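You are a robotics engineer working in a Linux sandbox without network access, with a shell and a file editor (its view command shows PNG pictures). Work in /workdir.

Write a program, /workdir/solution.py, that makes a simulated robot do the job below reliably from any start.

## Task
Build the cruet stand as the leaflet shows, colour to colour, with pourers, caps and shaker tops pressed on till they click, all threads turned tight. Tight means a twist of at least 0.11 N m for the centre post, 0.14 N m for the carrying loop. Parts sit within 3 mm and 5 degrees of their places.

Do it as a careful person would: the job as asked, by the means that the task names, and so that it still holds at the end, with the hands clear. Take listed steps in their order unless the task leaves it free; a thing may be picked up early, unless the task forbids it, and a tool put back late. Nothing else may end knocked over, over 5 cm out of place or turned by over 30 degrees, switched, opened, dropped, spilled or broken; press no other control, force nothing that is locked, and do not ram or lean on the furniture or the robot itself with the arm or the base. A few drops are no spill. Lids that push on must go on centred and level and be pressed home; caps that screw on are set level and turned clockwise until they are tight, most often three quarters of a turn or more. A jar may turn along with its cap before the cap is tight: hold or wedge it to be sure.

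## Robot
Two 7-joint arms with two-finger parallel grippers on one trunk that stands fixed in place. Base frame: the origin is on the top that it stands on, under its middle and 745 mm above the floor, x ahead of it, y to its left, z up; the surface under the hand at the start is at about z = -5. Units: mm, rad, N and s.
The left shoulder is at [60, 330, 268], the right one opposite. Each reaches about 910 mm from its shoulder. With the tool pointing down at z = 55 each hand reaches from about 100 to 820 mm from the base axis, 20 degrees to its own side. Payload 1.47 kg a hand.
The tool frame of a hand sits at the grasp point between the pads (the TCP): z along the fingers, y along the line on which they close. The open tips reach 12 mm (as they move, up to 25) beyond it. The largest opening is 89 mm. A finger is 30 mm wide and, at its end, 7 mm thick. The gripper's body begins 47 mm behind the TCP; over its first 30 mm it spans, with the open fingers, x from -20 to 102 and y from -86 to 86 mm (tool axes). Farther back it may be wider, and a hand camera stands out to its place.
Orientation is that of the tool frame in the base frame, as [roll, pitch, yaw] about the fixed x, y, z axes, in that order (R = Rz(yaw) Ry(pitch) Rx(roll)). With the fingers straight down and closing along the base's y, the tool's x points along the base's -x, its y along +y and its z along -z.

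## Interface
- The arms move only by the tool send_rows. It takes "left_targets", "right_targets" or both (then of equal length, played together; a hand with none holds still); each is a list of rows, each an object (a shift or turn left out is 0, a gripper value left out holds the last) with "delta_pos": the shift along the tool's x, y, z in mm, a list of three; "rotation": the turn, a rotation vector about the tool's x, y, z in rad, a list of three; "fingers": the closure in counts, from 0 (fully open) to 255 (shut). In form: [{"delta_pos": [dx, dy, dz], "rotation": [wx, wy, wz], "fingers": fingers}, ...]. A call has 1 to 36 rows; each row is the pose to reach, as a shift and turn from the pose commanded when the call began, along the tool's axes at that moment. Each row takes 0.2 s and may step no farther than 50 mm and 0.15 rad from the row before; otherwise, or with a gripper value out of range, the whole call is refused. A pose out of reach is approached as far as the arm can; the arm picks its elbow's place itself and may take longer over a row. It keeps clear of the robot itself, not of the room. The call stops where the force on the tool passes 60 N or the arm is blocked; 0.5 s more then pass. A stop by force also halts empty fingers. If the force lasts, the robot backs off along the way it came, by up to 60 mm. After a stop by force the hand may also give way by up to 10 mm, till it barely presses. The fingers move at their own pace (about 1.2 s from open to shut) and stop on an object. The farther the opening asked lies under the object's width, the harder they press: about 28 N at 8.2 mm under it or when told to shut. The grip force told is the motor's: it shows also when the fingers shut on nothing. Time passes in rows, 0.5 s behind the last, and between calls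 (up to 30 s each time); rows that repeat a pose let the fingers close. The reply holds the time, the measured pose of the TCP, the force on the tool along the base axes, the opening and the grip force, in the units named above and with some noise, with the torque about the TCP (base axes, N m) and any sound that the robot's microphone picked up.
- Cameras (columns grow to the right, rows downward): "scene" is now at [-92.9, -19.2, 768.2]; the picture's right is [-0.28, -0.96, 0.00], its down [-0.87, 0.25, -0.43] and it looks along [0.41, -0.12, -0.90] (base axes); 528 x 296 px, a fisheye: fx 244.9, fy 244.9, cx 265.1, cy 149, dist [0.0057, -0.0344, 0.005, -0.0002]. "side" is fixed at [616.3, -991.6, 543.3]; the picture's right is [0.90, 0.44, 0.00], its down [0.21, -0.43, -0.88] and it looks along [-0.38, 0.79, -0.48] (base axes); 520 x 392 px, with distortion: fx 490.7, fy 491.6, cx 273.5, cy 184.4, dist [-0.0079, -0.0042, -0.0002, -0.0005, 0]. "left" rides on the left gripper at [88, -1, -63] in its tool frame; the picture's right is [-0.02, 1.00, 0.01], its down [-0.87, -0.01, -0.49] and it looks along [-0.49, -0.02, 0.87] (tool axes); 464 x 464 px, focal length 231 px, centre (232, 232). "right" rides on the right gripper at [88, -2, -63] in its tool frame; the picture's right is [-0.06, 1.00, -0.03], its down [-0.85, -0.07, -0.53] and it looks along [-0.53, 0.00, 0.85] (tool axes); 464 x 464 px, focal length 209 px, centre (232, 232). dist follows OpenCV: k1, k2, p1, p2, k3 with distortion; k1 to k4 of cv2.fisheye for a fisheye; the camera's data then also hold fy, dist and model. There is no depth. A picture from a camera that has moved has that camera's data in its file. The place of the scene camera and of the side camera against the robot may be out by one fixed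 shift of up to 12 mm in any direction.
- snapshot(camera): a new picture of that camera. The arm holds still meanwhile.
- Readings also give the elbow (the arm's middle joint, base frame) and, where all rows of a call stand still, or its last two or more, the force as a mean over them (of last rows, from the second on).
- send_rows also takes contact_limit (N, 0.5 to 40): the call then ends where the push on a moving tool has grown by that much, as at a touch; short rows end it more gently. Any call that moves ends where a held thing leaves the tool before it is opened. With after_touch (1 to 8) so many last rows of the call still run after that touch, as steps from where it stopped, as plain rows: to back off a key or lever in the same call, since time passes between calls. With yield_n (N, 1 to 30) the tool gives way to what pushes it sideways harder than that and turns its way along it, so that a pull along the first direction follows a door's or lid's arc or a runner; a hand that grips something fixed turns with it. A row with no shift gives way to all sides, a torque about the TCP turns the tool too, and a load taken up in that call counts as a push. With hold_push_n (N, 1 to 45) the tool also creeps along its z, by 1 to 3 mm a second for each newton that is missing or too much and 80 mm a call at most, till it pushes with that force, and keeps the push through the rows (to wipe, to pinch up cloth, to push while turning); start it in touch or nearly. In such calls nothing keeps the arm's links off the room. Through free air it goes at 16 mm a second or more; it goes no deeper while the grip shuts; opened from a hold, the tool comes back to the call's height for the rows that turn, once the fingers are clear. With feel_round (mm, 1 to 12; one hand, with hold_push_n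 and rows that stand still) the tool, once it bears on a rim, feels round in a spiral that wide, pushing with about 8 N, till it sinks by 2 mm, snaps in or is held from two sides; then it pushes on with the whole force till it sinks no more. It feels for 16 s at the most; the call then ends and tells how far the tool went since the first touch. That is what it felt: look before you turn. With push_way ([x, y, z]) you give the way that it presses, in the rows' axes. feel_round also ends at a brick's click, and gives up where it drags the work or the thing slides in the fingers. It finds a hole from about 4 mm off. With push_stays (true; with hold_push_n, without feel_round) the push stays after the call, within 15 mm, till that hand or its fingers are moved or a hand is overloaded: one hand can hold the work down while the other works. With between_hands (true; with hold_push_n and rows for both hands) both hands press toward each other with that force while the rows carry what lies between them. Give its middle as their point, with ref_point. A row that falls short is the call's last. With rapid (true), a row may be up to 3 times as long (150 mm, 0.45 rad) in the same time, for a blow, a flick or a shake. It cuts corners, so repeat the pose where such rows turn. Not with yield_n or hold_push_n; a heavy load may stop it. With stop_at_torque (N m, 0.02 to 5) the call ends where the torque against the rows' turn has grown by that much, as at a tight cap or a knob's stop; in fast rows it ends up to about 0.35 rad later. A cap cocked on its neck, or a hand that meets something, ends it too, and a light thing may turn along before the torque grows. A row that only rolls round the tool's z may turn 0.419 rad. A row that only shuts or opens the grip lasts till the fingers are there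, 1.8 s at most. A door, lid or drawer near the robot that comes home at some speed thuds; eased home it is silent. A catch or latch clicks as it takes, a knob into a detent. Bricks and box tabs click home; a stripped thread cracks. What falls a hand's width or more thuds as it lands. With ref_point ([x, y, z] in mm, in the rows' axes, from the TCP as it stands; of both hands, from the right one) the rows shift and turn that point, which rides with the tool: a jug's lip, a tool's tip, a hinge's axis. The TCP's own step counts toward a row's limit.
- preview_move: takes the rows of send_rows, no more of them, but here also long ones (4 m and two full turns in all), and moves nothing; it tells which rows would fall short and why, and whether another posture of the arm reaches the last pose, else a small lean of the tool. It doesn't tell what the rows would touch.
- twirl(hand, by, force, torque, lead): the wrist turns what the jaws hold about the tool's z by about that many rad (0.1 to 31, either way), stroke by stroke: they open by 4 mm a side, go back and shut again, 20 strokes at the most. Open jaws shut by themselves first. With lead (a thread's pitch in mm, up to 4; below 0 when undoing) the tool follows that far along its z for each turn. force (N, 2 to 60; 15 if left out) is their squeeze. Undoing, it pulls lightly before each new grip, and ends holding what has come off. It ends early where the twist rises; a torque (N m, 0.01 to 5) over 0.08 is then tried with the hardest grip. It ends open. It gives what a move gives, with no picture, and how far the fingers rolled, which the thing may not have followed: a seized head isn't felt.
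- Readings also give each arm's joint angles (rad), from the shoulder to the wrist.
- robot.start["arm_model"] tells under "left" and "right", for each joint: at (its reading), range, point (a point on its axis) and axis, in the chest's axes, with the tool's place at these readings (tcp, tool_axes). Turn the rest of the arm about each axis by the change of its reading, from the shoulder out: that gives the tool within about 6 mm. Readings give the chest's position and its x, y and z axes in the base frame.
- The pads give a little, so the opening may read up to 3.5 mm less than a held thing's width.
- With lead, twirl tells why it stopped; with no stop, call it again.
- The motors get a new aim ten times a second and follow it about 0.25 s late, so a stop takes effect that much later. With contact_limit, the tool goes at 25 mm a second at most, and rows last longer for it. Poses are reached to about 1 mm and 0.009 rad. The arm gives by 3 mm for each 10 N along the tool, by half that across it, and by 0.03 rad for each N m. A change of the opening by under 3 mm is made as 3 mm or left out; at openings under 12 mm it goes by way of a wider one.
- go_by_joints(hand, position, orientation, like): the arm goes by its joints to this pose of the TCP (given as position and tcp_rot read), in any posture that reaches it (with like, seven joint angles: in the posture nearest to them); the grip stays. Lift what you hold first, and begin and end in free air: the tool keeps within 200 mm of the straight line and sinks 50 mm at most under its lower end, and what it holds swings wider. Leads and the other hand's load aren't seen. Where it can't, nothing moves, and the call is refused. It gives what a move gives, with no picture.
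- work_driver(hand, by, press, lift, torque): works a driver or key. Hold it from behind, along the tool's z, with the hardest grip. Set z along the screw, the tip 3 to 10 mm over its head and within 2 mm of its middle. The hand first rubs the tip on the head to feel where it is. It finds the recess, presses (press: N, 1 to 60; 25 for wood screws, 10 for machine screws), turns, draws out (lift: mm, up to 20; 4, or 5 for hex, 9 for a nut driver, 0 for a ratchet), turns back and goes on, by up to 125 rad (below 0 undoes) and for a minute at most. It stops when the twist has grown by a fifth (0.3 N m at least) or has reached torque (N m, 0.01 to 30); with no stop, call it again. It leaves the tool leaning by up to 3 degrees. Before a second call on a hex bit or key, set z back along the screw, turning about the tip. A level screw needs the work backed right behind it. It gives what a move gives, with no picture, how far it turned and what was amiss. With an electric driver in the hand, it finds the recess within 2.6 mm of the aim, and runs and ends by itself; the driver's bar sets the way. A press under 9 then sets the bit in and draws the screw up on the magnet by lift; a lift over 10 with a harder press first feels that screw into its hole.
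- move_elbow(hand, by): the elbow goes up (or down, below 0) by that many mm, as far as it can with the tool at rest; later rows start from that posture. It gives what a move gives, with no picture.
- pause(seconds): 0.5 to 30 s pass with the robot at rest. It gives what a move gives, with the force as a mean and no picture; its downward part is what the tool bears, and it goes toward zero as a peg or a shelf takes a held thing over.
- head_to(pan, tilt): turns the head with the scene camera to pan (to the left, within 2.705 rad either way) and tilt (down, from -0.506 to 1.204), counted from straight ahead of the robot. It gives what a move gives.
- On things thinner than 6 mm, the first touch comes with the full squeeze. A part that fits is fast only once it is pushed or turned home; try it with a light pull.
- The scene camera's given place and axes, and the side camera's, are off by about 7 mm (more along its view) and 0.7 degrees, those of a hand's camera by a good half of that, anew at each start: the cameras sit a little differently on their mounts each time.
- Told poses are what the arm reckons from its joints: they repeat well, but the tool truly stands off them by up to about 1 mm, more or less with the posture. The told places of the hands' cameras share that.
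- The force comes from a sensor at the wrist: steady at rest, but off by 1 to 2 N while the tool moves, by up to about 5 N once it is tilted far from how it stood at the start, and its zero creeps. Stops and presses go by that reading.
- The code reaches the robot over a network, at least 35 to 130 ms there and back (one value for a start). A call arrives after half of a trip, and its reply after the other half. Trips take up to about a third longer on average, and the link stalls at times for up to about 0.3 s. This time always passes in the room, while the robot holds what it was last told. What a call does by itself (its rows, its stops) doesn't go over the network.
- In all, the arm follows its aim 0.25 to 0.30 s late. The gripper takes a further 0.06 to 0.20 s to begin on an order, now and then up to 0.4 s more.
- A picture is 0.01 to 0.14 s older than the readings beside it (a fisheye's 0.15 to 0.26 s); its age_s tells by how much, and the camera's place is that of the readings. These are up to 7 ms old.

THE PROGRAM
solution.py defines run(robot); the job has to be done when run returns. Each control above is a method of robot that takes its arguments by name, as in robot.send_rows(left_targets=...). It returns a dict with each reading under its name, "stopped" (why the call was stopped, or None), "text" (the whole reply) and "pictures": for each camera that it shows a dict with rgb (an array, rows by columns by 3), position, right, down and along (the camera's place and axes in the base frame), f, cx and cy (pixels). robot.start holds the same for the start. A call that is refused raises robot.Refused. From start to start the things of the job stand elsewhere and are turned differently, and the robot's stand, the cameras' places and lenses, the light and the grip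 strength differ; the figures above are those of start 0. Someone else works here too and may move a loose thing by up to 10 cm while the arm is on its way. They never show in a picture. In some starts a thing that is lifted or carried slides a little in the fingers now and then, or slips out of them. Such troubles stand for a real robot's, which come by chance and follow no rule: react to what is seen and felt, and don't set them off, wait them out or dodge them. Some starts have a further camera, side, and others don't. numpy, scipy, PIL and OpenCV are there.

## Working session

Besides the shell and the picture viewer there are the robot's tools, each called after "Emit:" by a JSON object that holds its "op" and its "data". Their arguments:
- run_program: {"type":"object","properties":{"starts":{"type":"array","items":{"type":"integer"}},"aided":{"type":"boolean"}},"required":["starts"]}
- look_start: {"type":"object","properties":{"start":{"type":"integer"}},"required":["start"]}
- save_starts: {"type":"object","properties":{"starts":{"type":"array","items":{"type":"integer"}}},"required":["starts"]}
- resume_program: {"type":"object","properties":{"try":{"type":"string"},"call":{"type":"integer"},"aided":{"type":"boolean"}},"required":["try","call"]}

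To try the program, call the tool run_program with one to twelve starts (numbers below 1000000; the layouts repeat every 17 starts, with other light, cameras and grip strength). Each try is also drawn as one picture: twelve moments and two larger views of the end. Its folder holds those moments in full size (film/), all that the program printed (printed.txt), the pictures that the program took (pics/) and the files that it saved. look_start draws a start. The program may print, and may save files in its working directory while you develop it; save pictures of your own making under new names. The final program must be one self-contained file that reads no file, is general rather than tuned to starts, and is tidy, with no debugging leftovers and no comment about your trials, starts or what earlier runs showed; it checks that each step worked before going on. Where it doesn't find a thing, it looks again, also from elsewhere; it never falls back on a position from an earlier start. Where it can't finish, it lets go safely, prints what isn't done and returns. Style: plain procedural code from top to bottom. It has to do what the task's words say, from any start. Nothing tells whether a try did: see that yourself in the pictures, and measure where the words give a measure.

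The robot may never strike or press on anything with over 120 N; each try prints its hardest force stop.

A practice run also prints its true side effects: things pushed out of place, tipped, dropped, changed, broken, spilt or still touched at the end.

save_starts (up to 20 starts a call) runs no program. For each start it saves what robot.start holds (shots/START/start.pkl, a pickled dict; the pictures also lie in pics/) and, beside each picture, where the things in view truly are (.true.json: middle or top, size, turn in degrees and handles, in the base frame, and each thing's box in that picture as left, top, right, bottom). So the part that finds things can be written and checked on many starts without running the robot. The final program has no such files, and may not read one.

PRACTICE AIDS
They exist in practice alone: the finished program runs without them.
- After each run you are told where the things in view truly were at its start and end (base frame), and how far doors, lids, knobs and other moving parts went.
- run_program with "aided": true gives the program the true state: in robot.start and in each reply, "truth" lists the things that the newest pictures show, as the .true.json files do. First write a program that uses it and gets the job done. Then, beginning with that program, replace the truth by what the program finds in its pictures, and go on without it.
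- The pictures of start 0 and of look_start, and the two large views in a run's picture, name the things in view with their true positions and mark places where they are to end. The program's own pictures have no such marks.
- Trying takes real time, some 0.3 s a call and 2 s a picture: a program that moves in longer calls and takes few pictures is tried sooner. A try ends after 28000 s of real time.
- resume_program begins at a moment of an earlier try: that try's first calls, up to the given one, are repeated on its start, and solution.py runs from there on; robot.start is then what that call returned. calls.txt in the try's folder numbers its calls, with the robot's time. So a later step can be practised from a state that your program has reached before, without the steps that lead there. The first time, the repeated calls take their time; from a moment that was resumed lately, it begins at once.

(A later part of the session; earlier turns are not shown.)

Emit:
{"op": "run_program", "data": {"starts": [600,601,602,603,604,605,606,607,608,609,610,611]}}

```text
start 600: the program ran to its end; ended at 1498 s after 897 calls; force stops 0; side effects: none; picture: runs/075_start600/film.png
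truly, at the start (base frame, mm): ring plate middle [521.0, 523.0, 8.0], turned 145.0 degrees; wooden sleeve middle [524.0, 183.0, 43.0], turned -19.0 degrees; soy cruet middle [463.0, -35.0, 49.0], turned -61.0 degrees; vinegar cruet middle [397.0, 595.0, 49.0], turned -64.0 degrees; chilli cruet middle [356.0, -241.0, 49.0], turned -68.0 degrees; sesame cruet middle [457.0, -287.0, 49.0], turned 74.0 degrees; pepper shaker middle [354.0, 541.0, 37.0], turned -158.0 degrees; spice shaker middle [540.0, -237.0, 37.0], turned -15.0 degrees; centre post middle [397.0, 324.0, 70.0], turned -78.0 degrees; carrying loop middle [504.0, 235.0, 7.0], turned -106.0 degrees; black pourer middle [313.0, 334.0, 11.0], turned 64.0 degrees; black spout cap middle [202.0, -172.0, 8.0], turned -144.0 degrees; blue pourer middle [203.0, -231.0, 11.0], turned 162.0 degrees; blue spout cap middle [284.0, 495.0, 8.0], turned -144.0 degrees; red pourer middle [57.0, -109.0, 3.0], turned -145.0 degrees; red spout cap middle [135.0, 468.0, 0.0], turned 77.0 degrees
truly, at the end (base frame, mm): ring plate middle [350.0, 162.0, 50.0], turned 146.0 degrees; wooden sleeve middle [349.0, 161.0, 101.0], turned -70.0 degrees; soy cruet middle [353.0, 221.0, 61.0], turned 136.0 degrees; vinegar cruet middle [404.0, 188.0, 61.0], turned -2.0 degrees; chilli cruet middle [400.0, 129.0, 61.0], turned -180.0 degrees; sesame cruet middle [345.0, 101.0, 61.0], turned -8.0 degrees; pepper shaker middle [295.0, 134.0, 49.0], turned 117.0 degrees; spice shaker middle [299.0, 196.0, 49.0], turned 167.0 degrees; centre post middle [350.0, 161.0, 82.0], turned -124.0 degrees; carrying loop middle [350.0, 161.0, 174.0], turned -144.0 degrees; black pourer middle [353.0, 221.0, 121.0], turned 40.0 degrees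; black spout cap middle [353.0, 221.0, 134.0], turned 74.0 degrees; blue pourer middle [404.0, 188.0, 121.0], turned -66.0 degrees; blue spout cap middle [404.0, 188.0, 134.0], turned 62.0 degrees; red pourer middle [400.0, 129.0, 121.0], turned -13.0 degrees; red spout cap middle [400.0, 129.0, 134.0], turned -83.0 degrees
The cruet stand is built.

start 601: the program ran to its end; ended at 1404 s after 866 calls; force stops 0; side effects: none; picture: runs/075_start601/film.png
truly, at the start (base frame, mm): ring plate middle [462.0, 125.0, 16.0], turned 65.0 degrees; wooden sleeve middle [460.0, -274.0, 47.0], turned -74.0 degrees; soy cruet middle [479.0, -551.0, 53.0], turned -125.0 degrees; vinegar cruet middle [328.0, -394.0, 53.0], turned -117.0 degrees; chilli cruet middle [498.0, -384.0, 53.0], turned -54.0 degrees; sesame cruet middle [423.0, -312.0, 53.0], turned 159.0 degrees; pepper shaker middle [345.0, 305.0, 41.0], turned 2.0 degrees; spice shaker middle [418.0, 245.0, 41.0], turned -36.0 degrees; centre post middle [378.0, -20.0, 74.0], turned -65.0 degrees; carrying loop middle [518.0, -130.0, 11.0], turned -14.0 degrees; black pourer middle [279.0, -516.0, 15.0], turned -127.0 degrees; black spout cap middle [199.0, 233.0, 12.0], turned 4.0 degrees; blue pourer middle [279.0, 41.0, 15.0], turned 142.0 degrees; blue spout cap middle [147.0, -412.0, 4.0], turned -70.0 degrees; red pourer middle [258.0, 98.0, 15.0], turned -65.0 degrees; red spout cap middle [267.0, 233.0, 12.0], turned -36.0 degrees
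truly, at the end (base frame, mm): ring plate middle [326.0, -138.0, 54.0], turned 29.0 degrees; wooden sleeve middle [325.0, -140.0, 105.0], turned 0.0 degrees; soy cruet middle [325.0, -79.0, 65.0], turned 6.0 degrees; vinegar cruet middle [377.0, -109.0, 65.0], turned 4.0 degrees; chilli cruet middle [377.0, -169.0, 65.0], turned -55.0 degrees; sesame cruet middle [327.0, -199.0, 65.0], turned 125.0 degrees; pepper shaker middle [273.0, -169.0, 53.0], turned -99.0 degrees; spice shaker middle [273.0, -109.0, 53.0], turned -161.0 degrees; centre post middle [326.0, -139.0, 86.0], turned -73.0 degrees; carrying loop middle [326.0, -139.0, 178.0], turned -149.0 degrees; black pourer middle [325.0, -79.0, 125.0], turned -1.0 degrees; black spout cap middle [325.0, -79.0, 138.0], turned 105.0 degrees; blue pourer middle [377.0, -109.0, 125.0], turned 81.0 degrees; blue spout cap middle [377.0, -109.0, 138.0], turned 80.0 degrees; red pourer middle [377.0, -169.0, 125.0], turned -58.0 degrees; red spout cap middle [377.0, -169.0, 138.0], turned 35.0 degrees
The cruet stand is built.

start 602: the program ran to its end; ended at 1523 s after 929 calls; force stops 0; side effects: none; picture: runs/075_start602/film.png
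truly, at the start (base frame, mm): ring plate middle [459.0, 323.0, 16.0], turned 24.0 degrees; wooden sleeve middle [354.0, -163.0, 46.0], turned 74.0 degrees; soy cruet middle [421.0, -167.0, 53.0], turned 15.0 degrees; vinegar cruet middle [442.0, 460.0, 53.0], turned 101.0 degrees; chilli cruet middle [500.0, -262.0, 53.0], turned -66.0 degrees; sesame cruet middle [332.0, 348.0, 53.0], turned -50.0 degrees; pepper shaker middle [349.0, -357.0, 41.0], turned 137.0 degrees; spice shaker middle [388.0, -232.0, 41.0], turned 63.0 degrees; centre post middle [353.0, 189.0, 73.0], turned -173.0 degrees; carrying loop middle [460.0, 118.0, 11.0], turned -79.0 degrees; black pourer middle [189.0, -326.0, 14.0], turned -131.0 degrees; black spout cap middle [253.0, 406.0, 11.0], turned -98.0 degrees; blue pourer middle [87.0, 223.0, 6.0], turned 74.0 degrees; blue spout cap middle [101.0, -215.0, 3.0], turned -90.0 degrees; red pourer middle [210.0, -392.0, 14.0], turned -150.0 degrees; red spout cap middle [211.0, 386.0, 11.0], turned 112.0 degrees
truly, at the end (base frame, mm): ring plate middle [316.0, 33.0, 54.0], turned -33.0 degrees; wooden sleeve middle [316.0, 34.0, 104.0], turned 113.0 degrees; soy cruet middle [319.0, 94.0, 65.0], turned 77.0 degrees; vinegar cruet middle [369.0, 60.0, 65.0], turned 96.0 degrees; chilli cruet middle [366.0, 1.0, 65.0], turned -100.0 degrees; sesame cruet middle [312.0, -27.0, 65.0], turned -150.0 degrees; pepper shaker middle [261.0, 6.0, 53.0], turned -55.0 degrees; spice shaker middle [264.0, 66.0, 53.0], turned -163.0 degrees; centre post middle [315.0, 34.0, 85.0], turned 172.0 degrees; carrying loop middle [315.0, 34.0, 177.0], turned 148.0 degrees; black pourer middle [319.0, 94.0, 124.0], turned -33.0 degrees; black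 spout cap middle [319.0, 94.0, 137.0], turned 44.0 degrees; blue pourer middle [369.0, 60.0, 124.0], turned 65.0 degrees; blue spout cap middle [369.0, 60.0, 137.0], turned 75.0 degrees; red pourer middle [366.0, 1.0, 124.0], turned -44.0 degrees; red spout cap middle [366.0, 1.0, 137.0], turned 2.0 degrees
The cruet stand is built.

start 603: the program ran to its end; ended at 1556 s after 946 calls; force stops 0; side effects: none; picture: runs/075_start603/film.png
truly, at the start (base frame, mm): ring plate middle [448.0, 137.0, 21.0], turned -117.0 degrees; wooden sleeve middle [443.0, -79.0, 53.0], turned -69.0 degrees; soy cruet middle [363.0, -499.0, 59.0], turned -80.0 degrees; vinegar cruet middle [332.0, -568.0, 59.0], turned 10.0 degrees; chilli cruet middle [281.0, 105.0, 59.0], turned 94.0 degrees; sesame cruet middle [419.0, -623.0, 59.0], turned -41.0 degrees; pepper shaker middle [332.0, 222.0, 47.0], turned 150.0 degrees; spice shaker middle [399.0, -367.0, 47.0], turned -73.0 degrees; centre post middle [315.0, -62.0, 79.0], turned -119.0 degrees; carrying loop middle [304.0, -382.0, 17.0], turned 139.0 degrees; black pourer middle [159.0, -18.0, 20.0], turned 43.0 degrees; black spout cap middle [121.0, 206.0, 17.0], turned -18.0 degrees; blue pourer middle [248.0, -610.0, 20.0], turned 95.0 degrees; blue spout cap middle [182.0, -414.0, 17.0], turned 162.0 degrees; red pourer middle [233.0, -550.0, 20.0], turned -40.0 degrees; red spout cap middle [77.0, 72.0, 9.0], turned 13.0 degrees
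truly, at the end (base frame, mm): ring plate middle [272.0, -181.0, 60.0], turned 92.0 degrees; wooden sleeve middle [272.0, -181.0, 111.0], turned -75.0 degrees; soy cruet middle [269.0, -121.0, 71.0], turned 99.0 degrees; vinegar cruet middle [323.0, -150.0, 71.0], turned 113.0 degrees; chilli cruet middle [325.0, -209.0, 71.0], turned 20.0 degrees; sesame cruet middle [275.0, -240.0, 71.0], turned -96.0 degrees; pepper shaker middle [220.0, -213.0, 59.0], turned 121.0 degrees; spice shaker middle [220.0, -153.0, 59.0], turned 92.0 degrees; centre post middle [272.0, -182.0, 92.0], turned 153.0 degrees; carrying loop middle [272.0, -182.0, 184.0], turned -155.0 degrees; black pourer middle [269.0, -121.0, 131.0], turned 63.0 degrees; black spout cap middle [269.0, -121.0, 144.0], turned 12.0 degrees; blue pourer middle [323.0, -150.0, 131.0], turned 82.0 degrees; blue spout cap middle [323.0, -150.0, 144.0], turned -2.0 degrees; red pourer middle [325.0, -209.0, 131.0], turned -58.0 degrees; red spout cap middle [325.0, -209.0, 144.0], turned 22.0 degrees
The cruet stand is built.

start 604: the program ran to its end; ended at 1646 s after 1003 calls; force stops 0; side effects: none; picture: runs/075_start604/film.png
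truly, at the start (base frame, mm): ring plate middle [425.0, 105.0, 19.0], turned -53.0 degrees; wooden sleeve middle [334.0, -311.0, 50.0], turned 48.0 degrees; soy cruet middle [414.0, -572.0, 56.0], turned -60.0 degrees; vinegar cruet middle [374.0, -416.0, 56.0], turned -46.0 degrees; chilli cruet middle [297.0, -336.0, 56.0], turned -118.0 degrees; sesame cruet middle [351.0, 223.0, 56.0], turned -142.0 degrees; pepper shaker middle [248.0, -545.0, 44.0], turned 88.0 degrees; spice shaker middle [414.0, 280.0, 44.0], turned -19.0 degrees; centre post middle [365.0, -7.0, 76.0], turned 9.0 degrees; carrying loop middle [395.0, -307.0, 14.0], turned -166.0 degrees; black pourer middle [121.0, -567.0, 17.0], turned -92.0 degrees; black spout cap middle [253.0, 264.0, 14.0], turned -176.0 degrees; blue pourer middle [124.0, -94.0, 9.0], turned 117.0 degrees; blue spout cap middle [144.0, -448.0, 14.0], turned -34.0 degrees; red pourer middle [175.0, -390.0, 17.0], turned 86.0 degrees; red spout cap middle [187.0, 283.0, 14.0], turned 68.0 degrees
truly, at the end (base frame, mm): ring plate middle [290.0, -146.0, 57.0], turned -153.0 degrees; wooden sleeve middle [289.0, -146.0, 108.0], turned 34.0 degrees; soy cruet middle [292.0, -86.0, 68.0], turned 27.0 degrees; vinegar cruet middle [342.0, -119.0, 68.0], turned 22.0 degrees; chilli cruet middle [339.0, -179.0, 68.0], turned -106.0 degrees; sesame cruet middle [285.0, -205.0, 68.0], turned 98.0 degrees; pepper shaker middle [235.0, -173.0, 56.0], turned 40.0 degrees; spice shaker middle [239.0, -112.0, 56.0], turned 173.0 degrees; centre post middle [289.0, -146.0, 88.0], turned -27.0 degrees; carrying loop middle [290.0, -146.0, 181.0], turned -103.0 degrees; black pourer middle [292.0, -86.0, 127.0], turned -72.0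 degrees; black spout cap middle [292.0, -86.0, 141.0], turned 41.0 degrees; blue pourer middle [342.0, -119.0, 127.0], turned 47.0 degrees; blue spout cap middle [342.0, -119.0, 141.0], turned -50.0 degrees; red pourer middle [339.0, -179.0, 127.0], turned 21.0 degrees; red spout cap middle [339.0, -179.0, 141.0], turned -8.0 degrees
The cruet stand is built.

start 605: the program ran to its end; ended at 1543 s after 960 calls; force stops 0; side effects: none; picture: runs/075_start605/film.png
truly, at the start (base frame, mm): ring plate middle [449.0, 74.0, 17.0], turned 111.0 degrees; wooden sleeve middle [508.0, -188.0, 48.0], turned -56.0 degrees; soy cruet middle [380.0, -565.0, 54.0], turned -11.0 degrees; vinegar cruet middle [564.0, -590.0, 54.0], turned 141.0 degrees; chilli cruet middle [321.0, 174.0, 54.0], turned -93.0 degrees; sesame cruet middle [661.0, -399.0, 15.0], turned -85.0 degrees; pepper shaker middle [461.0, -378.0, 42.0], turned 100.0 degrees; spice shaker middle [439.0, 239.0, 42.0], turned 138.0 degrees; centre post middle [384.0, -31.0, 74.0], turned 97.0 degrees; carrying loop middle [348.0, -375.0, 12.0], turned 39.0 degrees; black pourer middle [216.0, 5.0, 15.0], turned 156.0 degrees; black spout cap middle [208.0, 124.0, 12.0], turned -179.0 degrees; blue pourer middle [241.0, -453.0, 15.0], turned 81.0 degrees; blue spout cap middle [260.0, 93.0, 12.0], turned 129.0 degrees; red pourer middle [242.0, -605.0, 15.0], turned -35.0 degrees; red spout cap middle [312.0, -561.0, 12.0], turned 162.0 degrees
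truly, at the end (base frame, mm): ring plate middle [342.0, -194.0, 55.0], turned 34.0 degrees; wooden sleeve middle [341.0, -194.0, 106.0], turned -23.0 degrees; soy cruet middle [339.0, -134.0, 66.0], turned -166.0 degrees; vinegar cruet middle [392.0, -162.0, 66.0], turned -128.0 degrees; chilli cruet middle [396.0, -219.0, 66.0], turned 26.0 degrees; sesame cruet middle [346.0, -254.0, 66.0], turned 46.0 degrees; pepper shaker middle [292.0, -228.0, 54.0], turned 164.0 degrees; spice shaker middle [287.0, -168.0, 54.0], turned 17.0 degrees; centre post middle [342.0, -194.0, 87.0], turned 64.0 degrees; carrying loop middle [342.0, -194.0, 179.0], turned 10.0 degrees; black pourer middle [339.0, -134.0, 126.0], turned 175.0 degrees; black spout cap middle [339.0, -134.0, 139.0], turned 58.0 degrees; blue pourer middle [392.0, -162.0, 126.0], turned 62.0 degrees; blue spout cap middle [392.0, -162.0, 139.0], turned 58.0 degrees; red pourer middle [396.0, -219.0, 126.0], turned -56.0 degrees; red spout cap middle [396.0, -219.0, 139.0], turned -93.0 degrees
The cruet stand is built.

start 606: the program ran to its end; ended at 1584 s after 933 calls; force stops 0; side effects: none; picture: runs/075_start606/film.png
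truly, at the start (base frame, mm): ring plate middle [494.0, 268.0, 16.0], turned 124.0 degrees; wooden sleeve middle [489.0, -122.0, 47.0], turned 66.0 degrees; soy cruet middle [492.0, -366.0, 53.0], turned -55.0 degrees; vinegar cruet middle [537.0, -285.0, 53.0], turned -60.0 degrees; chilli cruet middle [406.0, 473.0, 53.0], turned 114.0 degrees; sesame cruet middle [302.0, -161.0, 53.0], turned -19.0 degrees; pepper shaker middle [417.0, -308.0, 41.0], turned 140.0 degrees; spice shaker middle [464.0, 433.0, 41.0], turned 103.0 degrees; centre post middle [400.0, 181.0, 74.0], turned -122.0 degrees; carrying loop middle [444.0, -185.0, 11.0], turned -171.0 degrees; black pourer middle [219.0, -173.0, 15.0], turned -104.0 degrees; black spout cap middle [221.0, 454.0, 6.0], turned 166.0 degrees; blue pourer middle [189.0, 195.0, 7.0], turned -112.0 degrees; blue spout cap middle [184.0, -341.0, 12.0], turned 124.0 degrees; red pourer middle [369.0, 370.0, 15.0], turned -165.0 degrees; red spout cap middle [205.0, 366.0, 3.0], turned -111.0 degrees
truly, at the end (base frame, mm): ring plate middle [342.0, 36.0, 54.0], turned 83.0 degrees; wooden sleeve middle [341.0, 35.0, 105.0], turned 130.0 degrees; soy cruet middle [349.0, 95.0, 65.0], turned -15.0 degrees; vinegar cruet middle [397.0, 60.0, 65.0], turned 30.0 degrees; chilli cruet middle [389.0, -1.0, 65.0], turned 57.0 degrees; sesame cruet middle [336.0, -25.0, 65.0], turned -61.0 degrees; pepper shaker middle [287.0, 12.0, 53.0], turned -83.0 degrees; spice shaker middle [294.0, 71.0, 53.0], turned -78.0 degrees; centre post middle [341.0, 35.0, 86.0], turned -160.0 degrees; carrying loop middle [341.0, 35.0, 178.0], turned -140.0 degrees; black pourer middle [349.0, 95.0, 125.0], turned -28.0 degrees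; black spout cap middle [349.0, 95.0, 138.0], turned 122.0 degrees; blue pourer middle [397.0, 60.0, 125.0], turned -77.0 degrees; blue spout cap middle [397.0, 60.0, 138.0], turned -62.0 degrees; red pourer middle [389.0, -1.0, 125.0], turned -88.0 degrees; red spout cap middle [389.0, -1.0, 138.0], turned 127.0 degrees
The cruet stand is built.

start 607: the program ran to its end; ended at 1439 s after 910 calls; force stops 0; side effects: none; picture: runs/075_start607/film.png
truly, at the start (base frame, mm): ring plate middle [457.0, 140.0, 14.0], turned -156.0 degrees; wooden sleeve middle [480.0, -91.0, 45.0], turned -35.0 degrees; soy cruet middle [362.0, 393.0, 12.0], turned 5.0 degrees; vinegar cruet middle [661.0, -431.0, 12.0], turned 94.0 degrees; chilli cruet middle [435.0, 251.0, 51.0], turned -126.0 degrees; sesame cruet middle [488.0, -565.0, 51.0], turned -158.0 degrees; pepper shaker middle [538.0, -323.0, 39.0], turned -154.0 degrees; spice shaker middle [491.0, -470.0, 39.0], turned -3.0 degrees; centre post middle [371.0, 30.0, 72.0], turned 153.0 degrees; carrying loop middle [508.0, -251.0, 9.0], turned 16.0 degrees; black pourer middle [116.0, -515.0, 5.0], turned -64.0 degrees; black spout cap middle [117.0, 169.0, 2.0], turned -76.0 degrees; blue pourer middle [119.0, 23.0, 5.0], turned -73.0 degrees; blue spout cap middle [332.0, -448.0, 10.0], turned -11.0 degrees; red pourer middle [167.0, -581.0, 5.0], turned 166.0 degrees; red spout cap middle [211.0, 189.0, 10.0], turned -50.0 degrees
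truly, at the end (base frame, mm): ring plate middle [336.0, -131.0, 52.0], turned -146.0 degrees; wooden sleeve middle [336.0, -132.0, 103.0], turned -45.0 degrees; soy cruet middle [332.0, -72.0, 63.0], turned 144.0 degrees; vinegar cruet middle [386.0, -97.0, 63.0], turned -58.0 degrees; chilli cruet middle [389.0, -158.0, 63.0], turned -174.0 degrees; sesame cruet middle [340.0, -190.0, 63.0], turned 155.0 degrees; pepper shaker middle [286.0, -163.0, 51.0], turned 39.0 degrees; spice shaker middle [282.0, -105.0, 51.0], turned -156.0 degrees; centre post middle [336.0, -131.0, 84.0], turned 144.0 degrees; carrying loop middle [336.0, -131.0, 176.0], turned -168.0 degrees; black pourer middle [332.0, -72.0, 123.0], turned 90.0 degrees; black spout cap middle [332.0, -72.0, 136.0], turned 43.0 degrees; blue pourer middle [386.0, -97.0, 123.0], turned -11.0 degrees; blue spout cap middle [386.0, -97.0, 136.0], turned -42.0 degrees; red pourer middle [389.0, -158.0, 123.0], turned -57.0 degrees; red spout cap middle [389.0, -158.0, 136.0], turned 8.0 degrees
The cruet stand is built.

start 608: the program ran to its end; ended at 1931 s after 1192 calls; force stops 0; side effects: none; picture: runs/075_start608/film.png
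truly, at the start (base frame, mm): ring plate middle [442.0, 616.0, 12.0], turned -41.0 degrees; wooden sleeve middle [524.0, 105.0, 44.0], turned -11.0 degrees; soy cruet middle [304.0, 564.0, 50.0], turned -2.0 degrees; vinegar cruet middle [442.0, 101.0, 50.0], turned 89.0 degrees; chilli cruet middle [455.0, 43.0, 50.0], turned -142.0 degrees; sesame cruet middle [507.0, -149.0, 50.0], turned 136.0 degrees; pepper shaker middle [335.0, 44.0, 38.0], turned 61.0 degrees; spice shaker middle [281.0, 708.0, 38.0], turned -162.0 degrees; centre post middle [340.0, 449.0, 71.0], turned 104.0 degrees; carrying loop middle [498.0, 379.0, 8.0], turned 72.0 degrees; black pourer middle [256.0, -165.0, 12.0], turned -158.0 degrees; black spout cap middle [99.0, 565.0, 1.0], turned -172.0 degrees; blue pourer middle [173.0, 453.0, 12.0], turned 93.0 degrees; blue spout cap middle [176.0, -103.0, 1.0], turned 129.0 degrees; red pourer middle [230.0, 27.0, 12.0], turned 136.0 degrees; red spout cap middle [33.0, 567.0, 1.0], turned -86.0 degrees
truly, at the end (base frame, mm): ring plate middle [313.0, 277.0, 51.0], turned 155.0 degrees; wooden sleeve middle [313.0, 277.0, 102.0], turned -77.0 degrees; soy cruet middle [308.0, 336.0, 62.0], turned -71.0 degrees; vinegar cruet middle [362.0, 312.0, 62.0], turned 61.0 degrees; chilli cruet middle [367.0, 250.0, 62.0], turned 143.0 degrees; sesame cruet middle [319.0, 217.0, 62.0], turned 3.0 degrees; pepper shaker middle [263.0, 242.0, 50.0], turned 71.0 degrees; spice shaker middle [258.0, 302.0, 50.0], turned -62.0 degrees; centre post middle [313.0, 276.0, 83.0], turned 19.0 degrees; carrying loop middle [313.0, 276.0, 175.0], turned -73.0 degrees; black pourer middle [308.0, 336.0, 122.0], turned 4.0 degrees; black spout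 cap middle [308.0, 336.0, 135.0], turned 13.0 degrees; blue pourer middle [362.0, 312.0, 122.0], turned -39.0 degrees; blue spout cap middle [362.0, 312.0, 135.0], turned -162.0 degrees; red pourer middle [367.0, 250.0, 122.0], turned -54.0 degrees; red spout cap middle [367.0, 250.0, 135.0], turned 28.0 degrees
The cruet stand is built.

start 609: the program ran to its end; ended at 1578 s after 1015 calls; force stops 0; side effects: none; picture: runs/075_start609/film.png
truly, at the start (base frame, mm): ring plate middle [431.0, 81.0, 17.0], turned 4.0 degrees; wooden sleeve middle [461.0, -351.0, 48.0], turned 165.0 degrees; soy cruet middle [336.0, -541.0, 54.0], turned 110.0 degrees; vinegar cruet middle [390.0, -386.0, 54.0], turned 17.0 degrees; chilli cruet middle [430.0, 251.0, 54.0], turned 95.0 degrees; sesame cruet middle [312.0, 271.0, 54.0], turned -76.0 degrees; pepper shaker middle [499.0, -506.0, 42.0], turned -88.0 degrees; spice shaker middle [318.0, -404.0, 42.0], turned -141.0 degrees; centre post middle [355.0, -4.0, 75.0], turned -121.0 degrees; carrying loop middle [470.0, -228.0, 12.0], turned -116.0 degrees; black pourer middle [184.0, -594.0, 16.0], turned -170.0 degrees; black spout cap middle [189.0, 254.0, 13.0], turned -65.0 degrees; blue pourer middle [149.0, -27.0, 7.0], turned 171.0 degrees; blue spout cap middle [196.0, 153.0, 13.0], turned -110.0 degrees; red pourer middle [204.0, -479.0, 16.0], turned -169.0 degrees; red spout cap middle [254.0, -319.0, 13.0], turned -77.0 degrees
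truly, at the end (base frame, mm): ring plate middle [302.0, -158.0, 55.0], turned -31.0 degrees; wooden sleeve middle [302.0, -157.0, 106.0], turned -120.0 degrees; soy cruet middle [303.0, -98.0, 66.0], turned 138.0 degrees; vinegar cruet middle [354.0, -128.0, 66.0], turned 57.0 degrees; chilli cruet middle [354.0, -188.0, 66.0], turned 46.0 degrees; sesame cruet middle [300.0, -217.0, 66.0], turned -100.0 degrees; pepper shaker middle [249.0, -186.0, 54.0], turned 135.0 degrees; spice shaker middle [250.0, -126.0, 54.0], turned -5.0 degrees; centre post middle [302.0, -158.0, 87.0], turned -159.0 degrees; carrying loop middle [302.0, -158.0, 179.0], turned -9.0 degrees; black pourer middle [303.0, -98.0, 126.0], turned 20.0 degrees; black spout cap middle [303.0, -98.0, 139.0], turned 55.0 degrees; blue pourer middle [354.0, -128.0, 126.0], turned 171.0 degrees; blue spout cap middle [354.0, -128.0, 139.0], turned 55.0 degrees; red pourer middle [354.0, -188.0, 126.0], turned -50.0 degrees; red spout cap middle [354.0, -188.0, 139.0], turned 40.0 degrees
The cruet stand is built.

start 610: the program ran to its end; ended at 1681 s after 1100 calls; force stops 0; side effects: none; picture: runs/075_start610/film.png
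truly, at the start (base frame, mm): ring plate middle [538.0, 243.0, 18.0], turned 10.0 degrees; wooden sleeve middle [462.0, -256.0, 51.0], turned -86.0 degrees; soy cruet middle [451.0, -450.0, 58.0], turned 118.0 degrees; vinegar cruet middle [326.0, -244.0, 58.0], turned -50.0 degrees; chilli cruet middle [354.0, -392.0, 58.0], turned 122.0 degrees; sesame cruet middle [359.0, 342.0, 58.0], turned -18.0 degrees; pepper shaker middle [301.0, -454.0, 46.0], turned -4.0 degrees; spice shaker middle [389.0, 269.0, 46.0], turned 39.0 degrees; centre post middle [375.0, 40.0, 78.0], turned -92.0 degrees; carrying loop middle [503.0, -111.0, 16.0], turned 142.0 degrees; black pourer middle [226.0, -475.0, 19.0], turned 165.0 degrees; black spout cap middle [226.0, 224.0, 16.0], turned 140.0 degrees; blue pourer middle [139.0, -149.0, 11.0], turned 95.0 degrees; blue spout cap middle [165.0, -413.0, 16.0], turned 160.0 degrees; red pourer middle [102.0, -401.0, 11.0], turned -63.0 degrees; red spout cap middle [203.0, 316.0, 16.0], turned -142.0 degrees
truly, at the end (base frame, mm): ring plate middle [311.0, -79.0, 59.0], turned -95.0 degrees; wooden sleeve middle [312.0, -80.0, 109.0], turned -99.0 degrees; soy cruet middle [317.0, -21.0, 70.0], turned 147.0 degrees; vinegar cruet middle [365.0, -55.0, 70.0], turned -18.0 degrees; chilli cruet middle [361.0, -115.0, 70.0], turned 137.0 degrees; sesame cruet middle [307.0, -139.0, 70.0], turned -71.0 degrees; pepper shaker middle [257.0, -105.0, 58.0], turned -47.0 degrees; spice shaker middle [262.0, -45.0, 58.0], turned -87.0 degrees; centre post middle [311.0, -80.0, 90.0], turned -96.0 degrees; carrying loop middle [311.0, -80.0, 182.0], turned 160.0 degrees; black pourer middle [317.0, -21.0, 129.0], turned 86.0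 degrees; black spout cap middle [317.0, -21.0, 142.0], turned -25.0 degrees; blue pourer middle [365.0, -55.0, 129.0], turned 54.0 degrees; blue spout cap middle [365.0, -55.0, 142.0], turned 23.0 degrees; red pourer middle [361.0, -115.0, 129.0], turned 15.0 degrees; red spout cap middle [361.0, -115.0, 142.0], turned -124.0 degrees
The cruet stand is built.

start 611: the program ran to its end; ended at 1626 s after 991 calls; force stops 0; side effects: none; picture: runs/075_start611/film.png
truly, at the start (base frame, mm): ring plate middle [461.0, 69.0, 20.0], turned 46.0 degrees; wooden sleeve middle [311.0, -376.0, 51.0], turned 161.0 degrees; soy cruet middle [465.0, -487.0, 57.0], turned 105.0 degrees; vinegar cruet middle [315.0, -526.0, 57.0], turned -11.0 degrees; chilli cruet middle [354.0, 260.0, 57.0], turned 112.0 degrees; sesame cruet middle [317.0, 189.0, 57.0], turned 104.0 degrees; pepper shaker middle [440.0, -427.0, 45.0], turned -27.0 degrees; spice shaker middle [380.0, -485.0, 45.0], turned 44.0 degrees; centre post middle [344.0, -9.0, 78.0], turned 82.0 degrees; carrying loop middle [455.0, -220.0, 15.0], turned 63.0 degrees; black spout cap middle [156.0, 229.0, 7.0], turned 106.0 degrees; blue pourer middle [180.0, 51.0, 19.0], turned -97.0 degrees; blue spout cap middle [64.0, -571.0, 7.0], turned 96.0 degrees; red pourer middle [125.0, -522.0, 19.0], turned 140.0 degrees; red spout cap middle [246.0, -390.0, 16.0], turned -106.0 degrees; yellow pourer middle [121.0, 78.0, 11.0], turned 136.0 degrees
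truly, at the end (base frame, mm): ring plate middle [281.0, -171.0, 58.0], turned 84.0 degrees; wooden sleeve middle [280.0, -171.0, 109.0], turned 166.0 degrees; soy cruet middle [287.0, -113.0, 69.0], turned -128.0 degrees; vinegar cruet middle [335.0, -147.0, 69.0], turned 80.0 degrees; chilli cruet middle [330.0, -206.0, 69.0], turned 58.0 degrees; sesame cruet middle [275.0, -231.0, 69.0], turned -39.0 degrees; pepper shaker middle [226.0, -197.0, 57.0], turned 91.0 degrees; spice shaker middle [233.0, -137.0, 57.0], turned -162.0 degrees; centre post middle [281.0, -172.0, 90.0], turned 24.0 degrees; carrying loop middle [281.0, -172.0, 182.0], turned -114.0 degrees; black pourer middle [287.0, -113.0, 129.0], turned 171.0 degrees; black spout cap middle [287.0, -113.0, 142.0], turned 5.0 degrees; blue pourer middle [335.0, -147.0, 129.0], turned -37.0 degrees; blue spout cap middle [335.0, -147.0, 142.0], turned -83.0 degrees; red pourer middle [330.0, -206.0, 129.0], turned -44.0 degrees; red spout cap middle [330.0, -206.0, 142.0], turned 31.0 degrees
The cruet stand is built.
```

```bash
cd /workdir/dev; cat fin.py; ls ../runs/075_start600 ../runs/075_start600/film; python fin.py 075 1; python -c "
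from PIL import Image; print(Image.open('/tmp/m.png').size, Image.open('/workdir/runs/075_start600/film.png').size)"
```

```text
# fin.py NNN: the program's last picture and the film's end view of each try
from off import *
ims=[]
for d in sorted(glob.glob('/workdir/runs/%s_*'%sys.argv[1])):
    r=Run(d) if os.path.exists(d+'/views.pkl') else None
    pics=sorted(glob.glob(d+'/pics/*_left.png')+glob.glob(d+'/pics/*_right.png'),key=lambda f:int(os.path.basename(f).split('_')[0]))
    im=cv2.imread(pics[-int(sys.argv[2]) if len(sys.argv)>2 else -1]); im=np.ascontiguousarray((255*(im/255.)**0.7).astype(np.uint8)[::-1,::-1][104:464,52:412])
    cv2.putText(im,d.split('start')[1],(4,18),0,0.6,(0,255,255),2); ims.append(im)
tile(ims,'/tmp/m.png',4)
../runs/075_start600:
calls.txt
film
film.png
pics
printed.txt
solution.py

../runs/075_start600/film:
00_0s.png
01_37s.png
02_74s.png
03_174s.png
04_248s.png
05_349s.png
06_484s.png
07_672s.png
08_875s.png
09_1101s.png
10_1288s.png
11_1498s.png
(1440, 1080) (1280, 1000)
```

View /tmp/m.png

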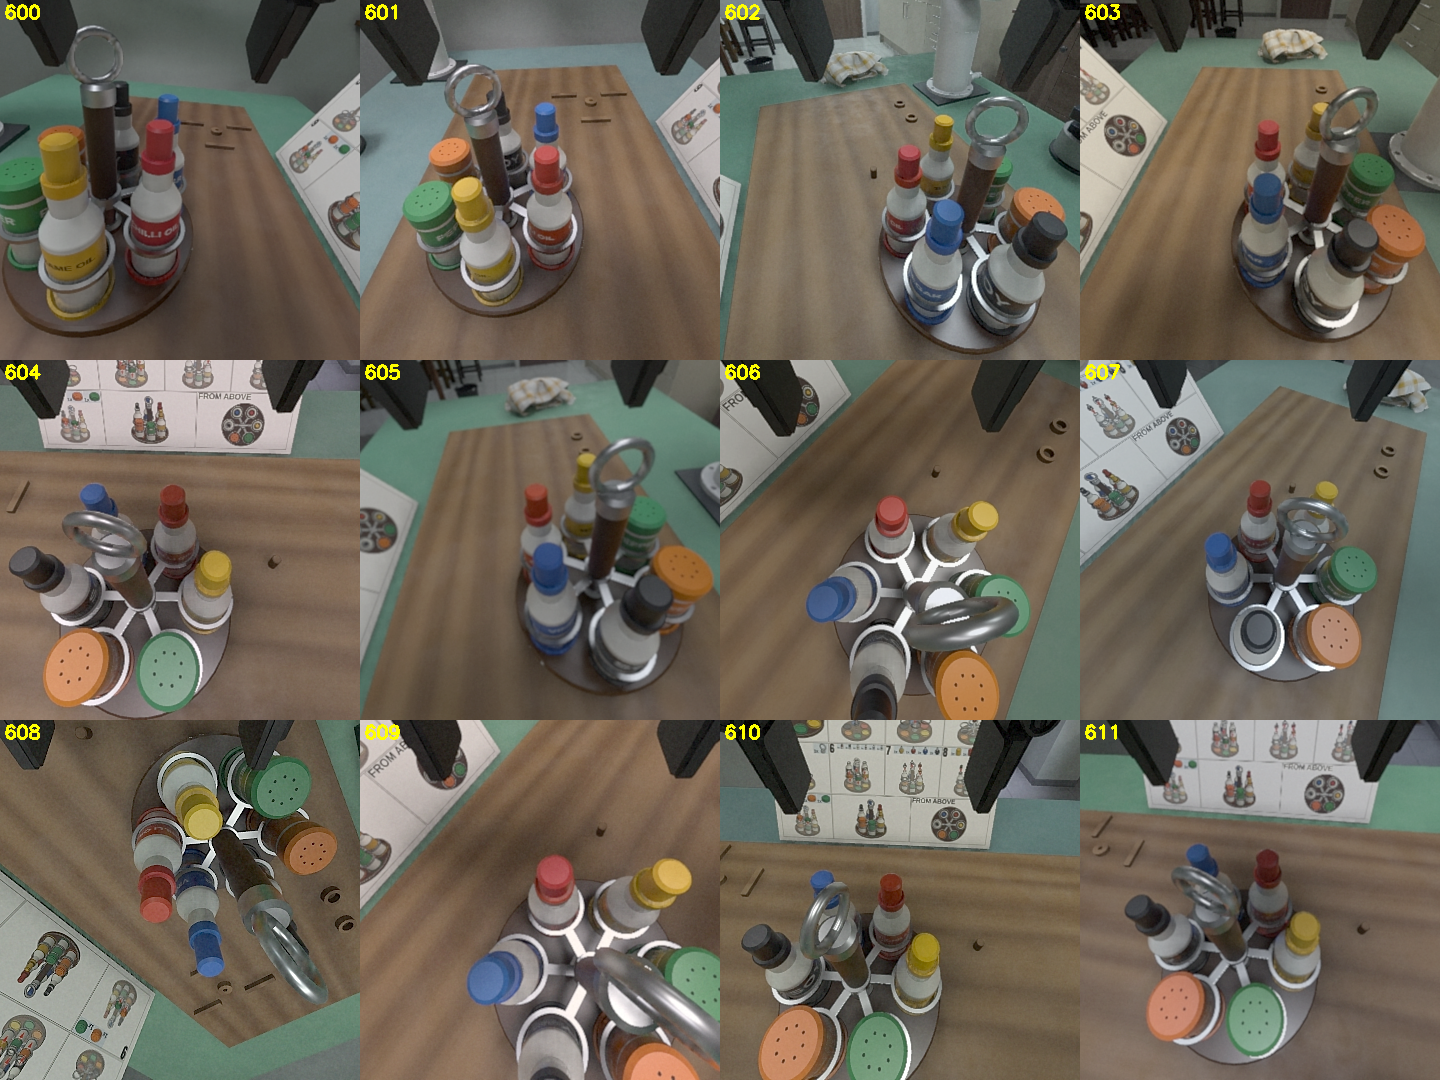

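```bash
cd /workdir/dev; python - <<'EOF'
import numpy as np
D={600:((350,161),146,[(353,221),(404,188),(400,129),(345,101),(295,134),(299,196)]),
601:((326,-139),29,[(325,-79),(377,-109),(377,-169),(327,-199),(273,-169),(273,-109)]),
602:((315,34),-33,[(319,94),(369,60),(366,1),(312,-27),(261,6),(264,66)]),
603:((272,-182),92,[(269,-121),(323,-150),(325,-209),(275,-240),(220,-213),(220,-153)]),
604:((289,-146),-153,[(292,-86),(342,-119),(339,-179),(285,-205),(235,-173),(239,-112)]),
605:((342,-194),34,[(339,-134),(392,-162),(396,-219),(346,-254),(292,-228),(287,-168)]),
606:((341,35),83,[(349,95),(397,60),(389,-1),(336,-25),(287,12),(294,71)]),
607:((336,-131),-146,[(332,-72),(386,-97),(389,-158),(340,-190),(286,-163),(282,-105)]),
608:((313,276),155,[(308,336),(362,312),(367,250),(319,217),(263,242),(258,302)]),
609:((302,-158),-31,[(303,-98),(354,-128),(354,-188),(300,-217),(249,-186),(250,-126)]),
610:((311,-80),-95,[(317,-21),(365,-55),(361,-115),(307,-139),(257,-105),(262,-45)]),
611:((281,-172),84,[(287,-113),(335,-147),(330,-206),(275,-231),(226,-197),(233,-137)])}
for s,(c,py,b) in D.items():
    z=np.array([complex(*p) for p in b])-complex(*c); ideal=60*np.exp(1j*np.radians(90-60*np.arange(6)))
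    a=np.angle((z*ideal.conj()).sum()); r=abs(z-ideal*np.exp(1j*a))
    print(s,'plate off %.1f deg'%((py-30-np.degrees(a)+30)%60-30),'bottles off',np.round(r,1))
EOF
cat pc.py; for s in 600 601 602 603 604 605 606 607 608 609 610 611; do echo -n "$s: "; grep -c snapshot ../runs/075_start$s/calls.txt; done
```

```text
600 plate off -0.3 deg bottles off [0.9 0.4 1.3 1.2 1.3 2. ]
601 plate off -1.3 deg bottles off [0.7 0.8 1.2 0.7 1.2 0.9]
602 plate off 0.1 deg bottles off [0.8 1.3 0.8 1.1 1.  1. ]
603 plate off -0.1 deg bottles off [1.3 0.2 1.1 2.1 1.5 1.4]
604 plate off 0.5 deg bottles off [0.6 0.7 0.1 1.  0.4 0.9]
605 plate off 0.1 deg bottles off [1.1 1.5 1.4 0.2 0.6 1.2]
606 plate off -0.4 deg bottles off [1.2 1.5 0.3 1.9 1.4 1.2]
607 plate off 0.4 deg bottles off [0.9 0.8 0.9 0.9 1.2 0.7]
608 plate off -0.0 deg bottles off [0.3 1.6 0.8 1.1 1.  0.9]
609 plate off 0.1 deg bottles off [0.2 1.1 1.2 1.3 1.1 1.2]
610 plate off 0.1 deg bottles off [1.  0.5 1.  1.5 0.5 0.5]
611 plate off -0.5 deg bottles off [0.8 0.6 0.9 0.8 0.4 0.8]
# pc.py RUN first last [cols scale]: the program's pictures between two call numbers, labelled by call and time
import sys,glob,os,cv2,numpy as np
d='/workdir/runs/'+sys.argv[1]
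pics=sorted([f for f in glob.glob(d+'/pics/*.png') if not os.path.basename(f).startswith('000')],key=lambda f:int(os.path.basename(f).split('_')[0]))
calls=[l.split() for l in open(d+'/calls.txt') if 'snapshot' in l]
print(len(pics),len(calls))
cols=int(sys.argv[4]) if len(sys.argv)>4 else 4; sc=float(sys.argv[5]) if len(sys.argv)>5 else 0.8
ims=[]
for f,c in zip(pics,calls):
    if int(sys.argv[2])<=int(c[0])<=int(sys.argv[3]):
        im=cv2.imread(f); im=(255*(im/255.)**0.75).astype(np.uint8)[::-1,::-1]; im=cv2.resize(im,None,fx=sc,fy=sc,interpolation=cv2.INTER_AREA)
        cv2.putText(im,'%s t%s %s'%(c[0],c[1],os.path.basename(f)[:-4]),(4,14),0,0.5,(0,255,255),1); ims.append(im)
while len(ims)%cols: ims.append(0*ims[0])
cv2.imwrite('/tmp/m.png',np.vstack([np.hstack(ims[i:i+cols]) for i in range(0,len(ims),cols)]))
600: 208
601: 206
602: 222
603: 222
604: 229
605: 219
606: 222
607: 212
608: 257
609: 231
610: 213
611: 228
```

View /workdir/runs/075_start608/film.png

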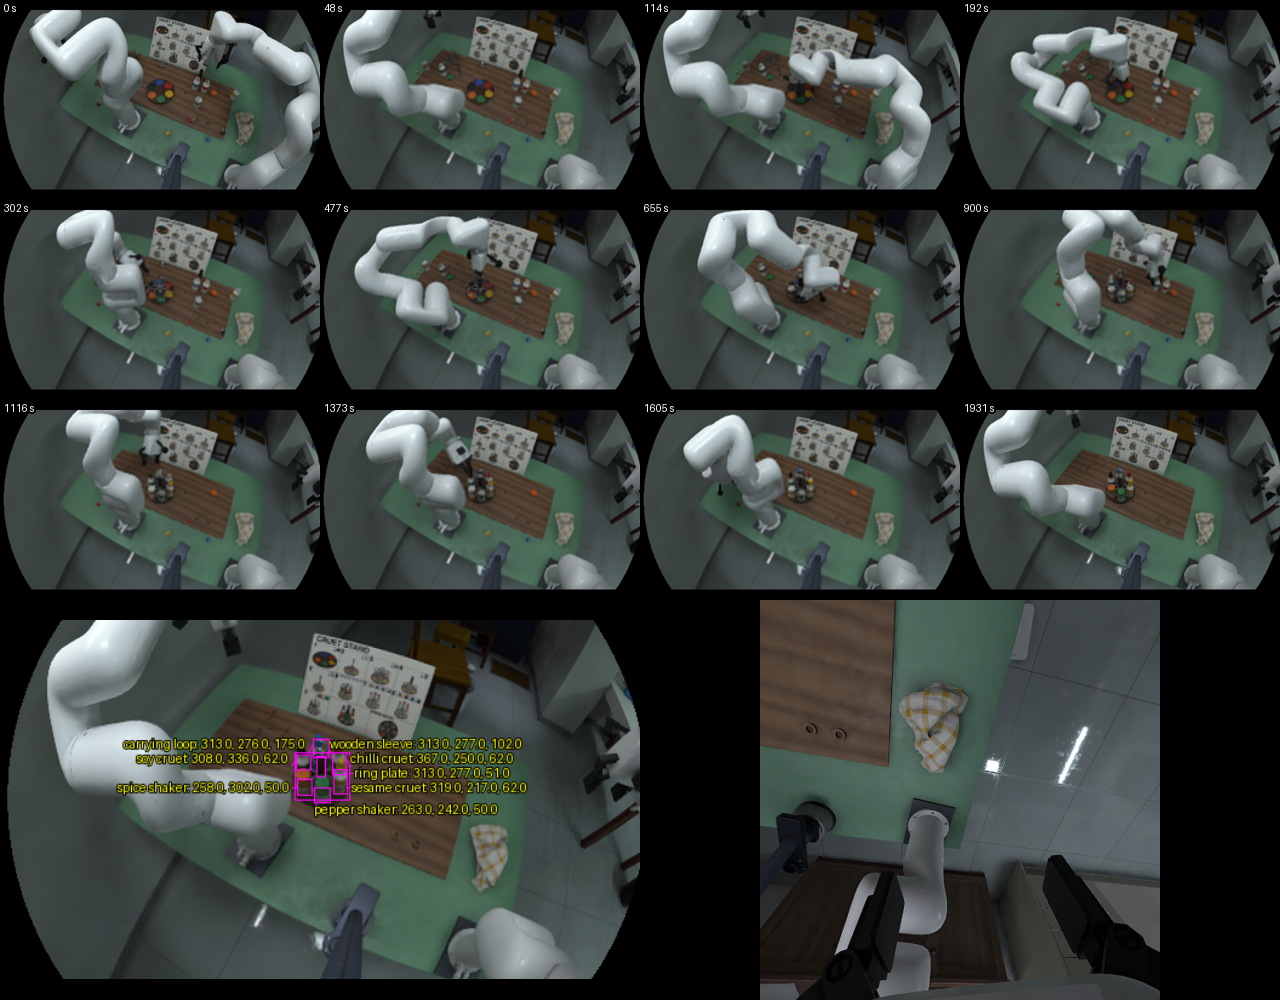

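```bash
cd /workdir/dev; grep -n "def find_again" -A32 p7_grip.py p6_survey.py | cut -d- -f3- | cut -c1-170; grep -n "def take\b\|def take(" -A26 p7_grip.py | cut -c1-170;  grep -n "def grasp(" -A26 p7_grip.py | cut -c1-170; grep -n "def check_grip(" -A24 p7_grip.py | cut -c1-170; ls ../runs/075_start608/pics | head -8; for s in 600 601 602 603 604 605 606 607 608 609 610 611; do echo -n "$s: "; ls ../runs/075_start$s/pics | grep "scene.png" | tr '\n' ' '; echo; done; md5sum ../solution.py
```

```text
p7_grip.py:288:def find_again(name):
    """Looks for a part that isn't where it was: round that place, under the cloth's rim, then all over the table from several sides."""
    last, tried = ground(middle_of(name) if name in W['parts'] else W['base'][0]), []
    rounds = [(last, 3, 0.4, 0.22)] + [(ground(b['middle']), 5, 1.0, 0.2) for b in W['cloth'][:1] if kind_of(name) in SMALL]
    for spot, count, slant, least in rounds + [(None, 0, 0.0, 0.22), (None, 0, 0.6, 0.17), (None, 0, -0.6, 0.14)]:
        W['parts'].pop(name, None)
        W['unseen'] = [block(last, [0, 0, KINDS[kind_of(name)]['height']], 900)]
        views = look_round(nearer_hand(spot), spot, 240, count, ['cloth'], slant) if count else scan_table(slant)
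        W['unseen'] = []
        places = grid(spot, 150, 150, 3) if count else table_places()
        for score, p, R in search_between(name, places, views, 6)[:3] if views else ():
            log('again', name, slant, score, p)  # DEV
            W['parts'][name] = dict(p=p, R=R)
            if score > (0.37 if any(np.linalg.norm(middle_of(name) - place) < 15 for place in tried) else least):
                tried.append(middle_of(name))
                if measure(nearer_hand(p), name):
                    return True
    W['parts'].pop(name, None)
    return False


def holds(hand):
    return abs(opening(hand) + 1 - W['held'][hand]['width']) < 4.5


def grasp(name, plan):
    """Shuts the fingers on a part as planned. False if it has gone, or if the grip fails."""
    hand, part, (above, _, at, _) = plan['hand'], W['parts'][name], plan['path']
    set_opening(hand, plan['width'])
    W['tried'].append((at, plan['R']))
    if not (park(other_hand(hand)) and travel(hand, plan['q'])):
        return False
    score = match(kind_of(name), grid(middle_of(name), 4, 4, 1).reshape(-1, 3), part['R'], [snap(hand)]).max()
341:def take(name, plan):
342-    """Picks a part up as planned. False unless it is then in the hand."""
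343-    hand = plan['hand']
344-    if not grasp(name, plan):
345-        return False
346-    slide(hand, plan['path'][3], step=20)
347-    if not holds(hand):
348-        del W['held'][hand]
349-        draw_off(hand, plan['width'] + 6, way_back(kind_of(name)))
350-    return hand in W['held']
351-
352-
353-def check_grip(hand):
354-    """Looks whether the held part sits in the fingers as it was taken. A little slide downward is allowed for."""
355-    grip, view, (p, R) = W['held'][hand], snap(hand), tool_pose(hand)
356-    kind, taken = kind_of(grip['name']), grip.setdefault('taken', grip['p'])
357-    middle = taken + KINDS[kind]['middle'] * grip['R'][:, 2]
358-    # How far off the part is hardly shows, so that is left free.
359-    down, ray = unit(-R[2] * [1, 0, 1]), unit(middle - CAMERA_AT)
360-    shifts = grid([4, 0, 0], 8, 8, 0.5).reshape(-1, 3)[:, :2]
361-    views = [dict(view, place=(view['place'] - p) @ R, axes=R.T @ view['axes'])]
362-    scores = match(kind, middle + shifts @ [down, ray], grip['R'], views)
363-    best = max(scores.max(), match(kind, middle + grid([0, 0, 0], 2.5, 2.5, 0.5).reshape(-1, 3)[:, [0, 2, 1]], grip['R'], views).max())
364-    slid = shifts[np.argmax(scores - 0.002 * (shifts ** 2).sum(1)), 0]
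365-    log('in hand', grip['name'], slid, best)  # DEV
366-    grip['p'] = taken + slid * down * (slid > 2 and abs(down @ ray) < 0.92)
367-    return best > 0.23
313:def grasp(name, plan):
314-    """Shuts the fingers on a part as planned. False if it has gone, or if the grip fails."""
315-    hand, part, (above, _, at, _) = plan['hand'], W['parts'][name], plan['path']
316-    set_opening(hand, plan['width'])
317-    W['tried'].append((at, plan['R']))
318-    if not (park(other_hand(hand)) and travel(hand, plan['q'])):
319-        return False
320-    score = match(kind_of(name), grid(middle_of(name), 4, 4, 1).reshape(-1, 3), part['R'], [snap(hand)]).max()
321-    log('grip', name, plan['note'])  # DEV
322-    log('still there', name, score)  # DEV
323-    if score < 0.22 and not off_cloth(name):
324-        return False
325-    # The plate's rings are so thin that the tips go down till they touch what it rests on.
326-    deeper = max(at[2] - tip_reach(plan['width']) - part['p'][2] + 4, 0) if name == 'plate' else 0
327-    if feel_to(hand, at - deeper * UP, plan['R'], 5) < 3 + deeper:
328-        set_opening(hand, 0)
329-        W['held'][hand] = seat_in_hand(name, plan['spot'], *tool_pose(hand))
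330-        if plan['spot'][0] and 15 < opening(hand) < plan['width'] - 2:
331-            W['held'][hand]['width'] = opening(hand) + 1
332-        if holds(hand):
333-            return True
334-        del W['held'][hand]
335-    log('NOTE grip failed', opening(hand), np.linalg.norm(tool_pose(hand)[0] - at))  # DEV
336-    set_opening(hand, plan['width'] + 4)
337-    slide(hand, above + max(tool_pose(hand)[0][2] - at[2], 0) * UP, step=20)
338-    return False
339-
353:def check_grip(hand):
354-    """Looks whether the held part sits in the fingers as it was taken. A little slide downward is allowed for."""
355-    grip, view, (p, R) = W['held'][hand], snap(hand), tool_pose(hand)
356-    kind, taken = kind_of(grip['name']), grip.setdefault('taken', grip['p'])
357-    middle = taken + KINDS[kind]['middle'] * grip['R'][:, 2]
358-    # How far off the part is hardly shows, so that is left free.
359-    down, ray = unit(-R[2] * [1, 0, 1]), unit(middle - CAMERA_AT)
360-    shifts = grid([4, 0, 0], 8, 8, 0.5).reshape(-1, 3)[:, :2]
361-    views = [dict(view, place=(view['place'] - p) @ R, axes=R.T @ view['axes'])]
362-    scores = match(kind, middle + shifts @ [down, ray], grip['R'], views)
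363-    best = max(scores.max(), match(kind, middle + grid([0, 0, 0], 2.5, 2.5, 0.5).reshape(-1, 3)[:, [0, 2, 1]], grip['R'], views).max())
364-    slid = shifts[np.argmax(scores - 0.002 * (shifts ** 2).sum(1)), 0]
365-    log('in hand', grip['name'], slid, best)  # DEV
366-    grip['p'] = taken + slid * down * (slid > 2 and abs(down @ ray) < 0.92)
367-    return best > 0.23
368-
369-
370-def held_pose(hand):
371-    p, R = tool_pose(hand)
372-    return p + R @ W['held'][hand]['p'], R @ W['held'][hand]['R']
373-
374-
375-def bring(hand, goals, rise):
376-    """Carries the held part to rise above the best of the goals. Gives that goal, or None."""
377-    q, cost = ways_to_put(hand, W['held'][hand], goals, rise, joints(hand))
000_left.json
000_left.png
000_right.json
000_right.png
000_scene.json
000_scene.png
000_side.json
000_side.png
600: 000_scene.png 
601: 000_scene.png 
602: 000_scene.png 
603: 000_scene.png 
604: 000_scene.png 
605: 000_scene.png 
606: 000_scene.png 
607: 000_scene.png 
608: 000_scene.png 
609: 000_scene.png 
610: 000_scene.png 
611: 000_scene.png 
ad73d071aeb94bfe10c14c3f46ed9102  ../solution.py
```

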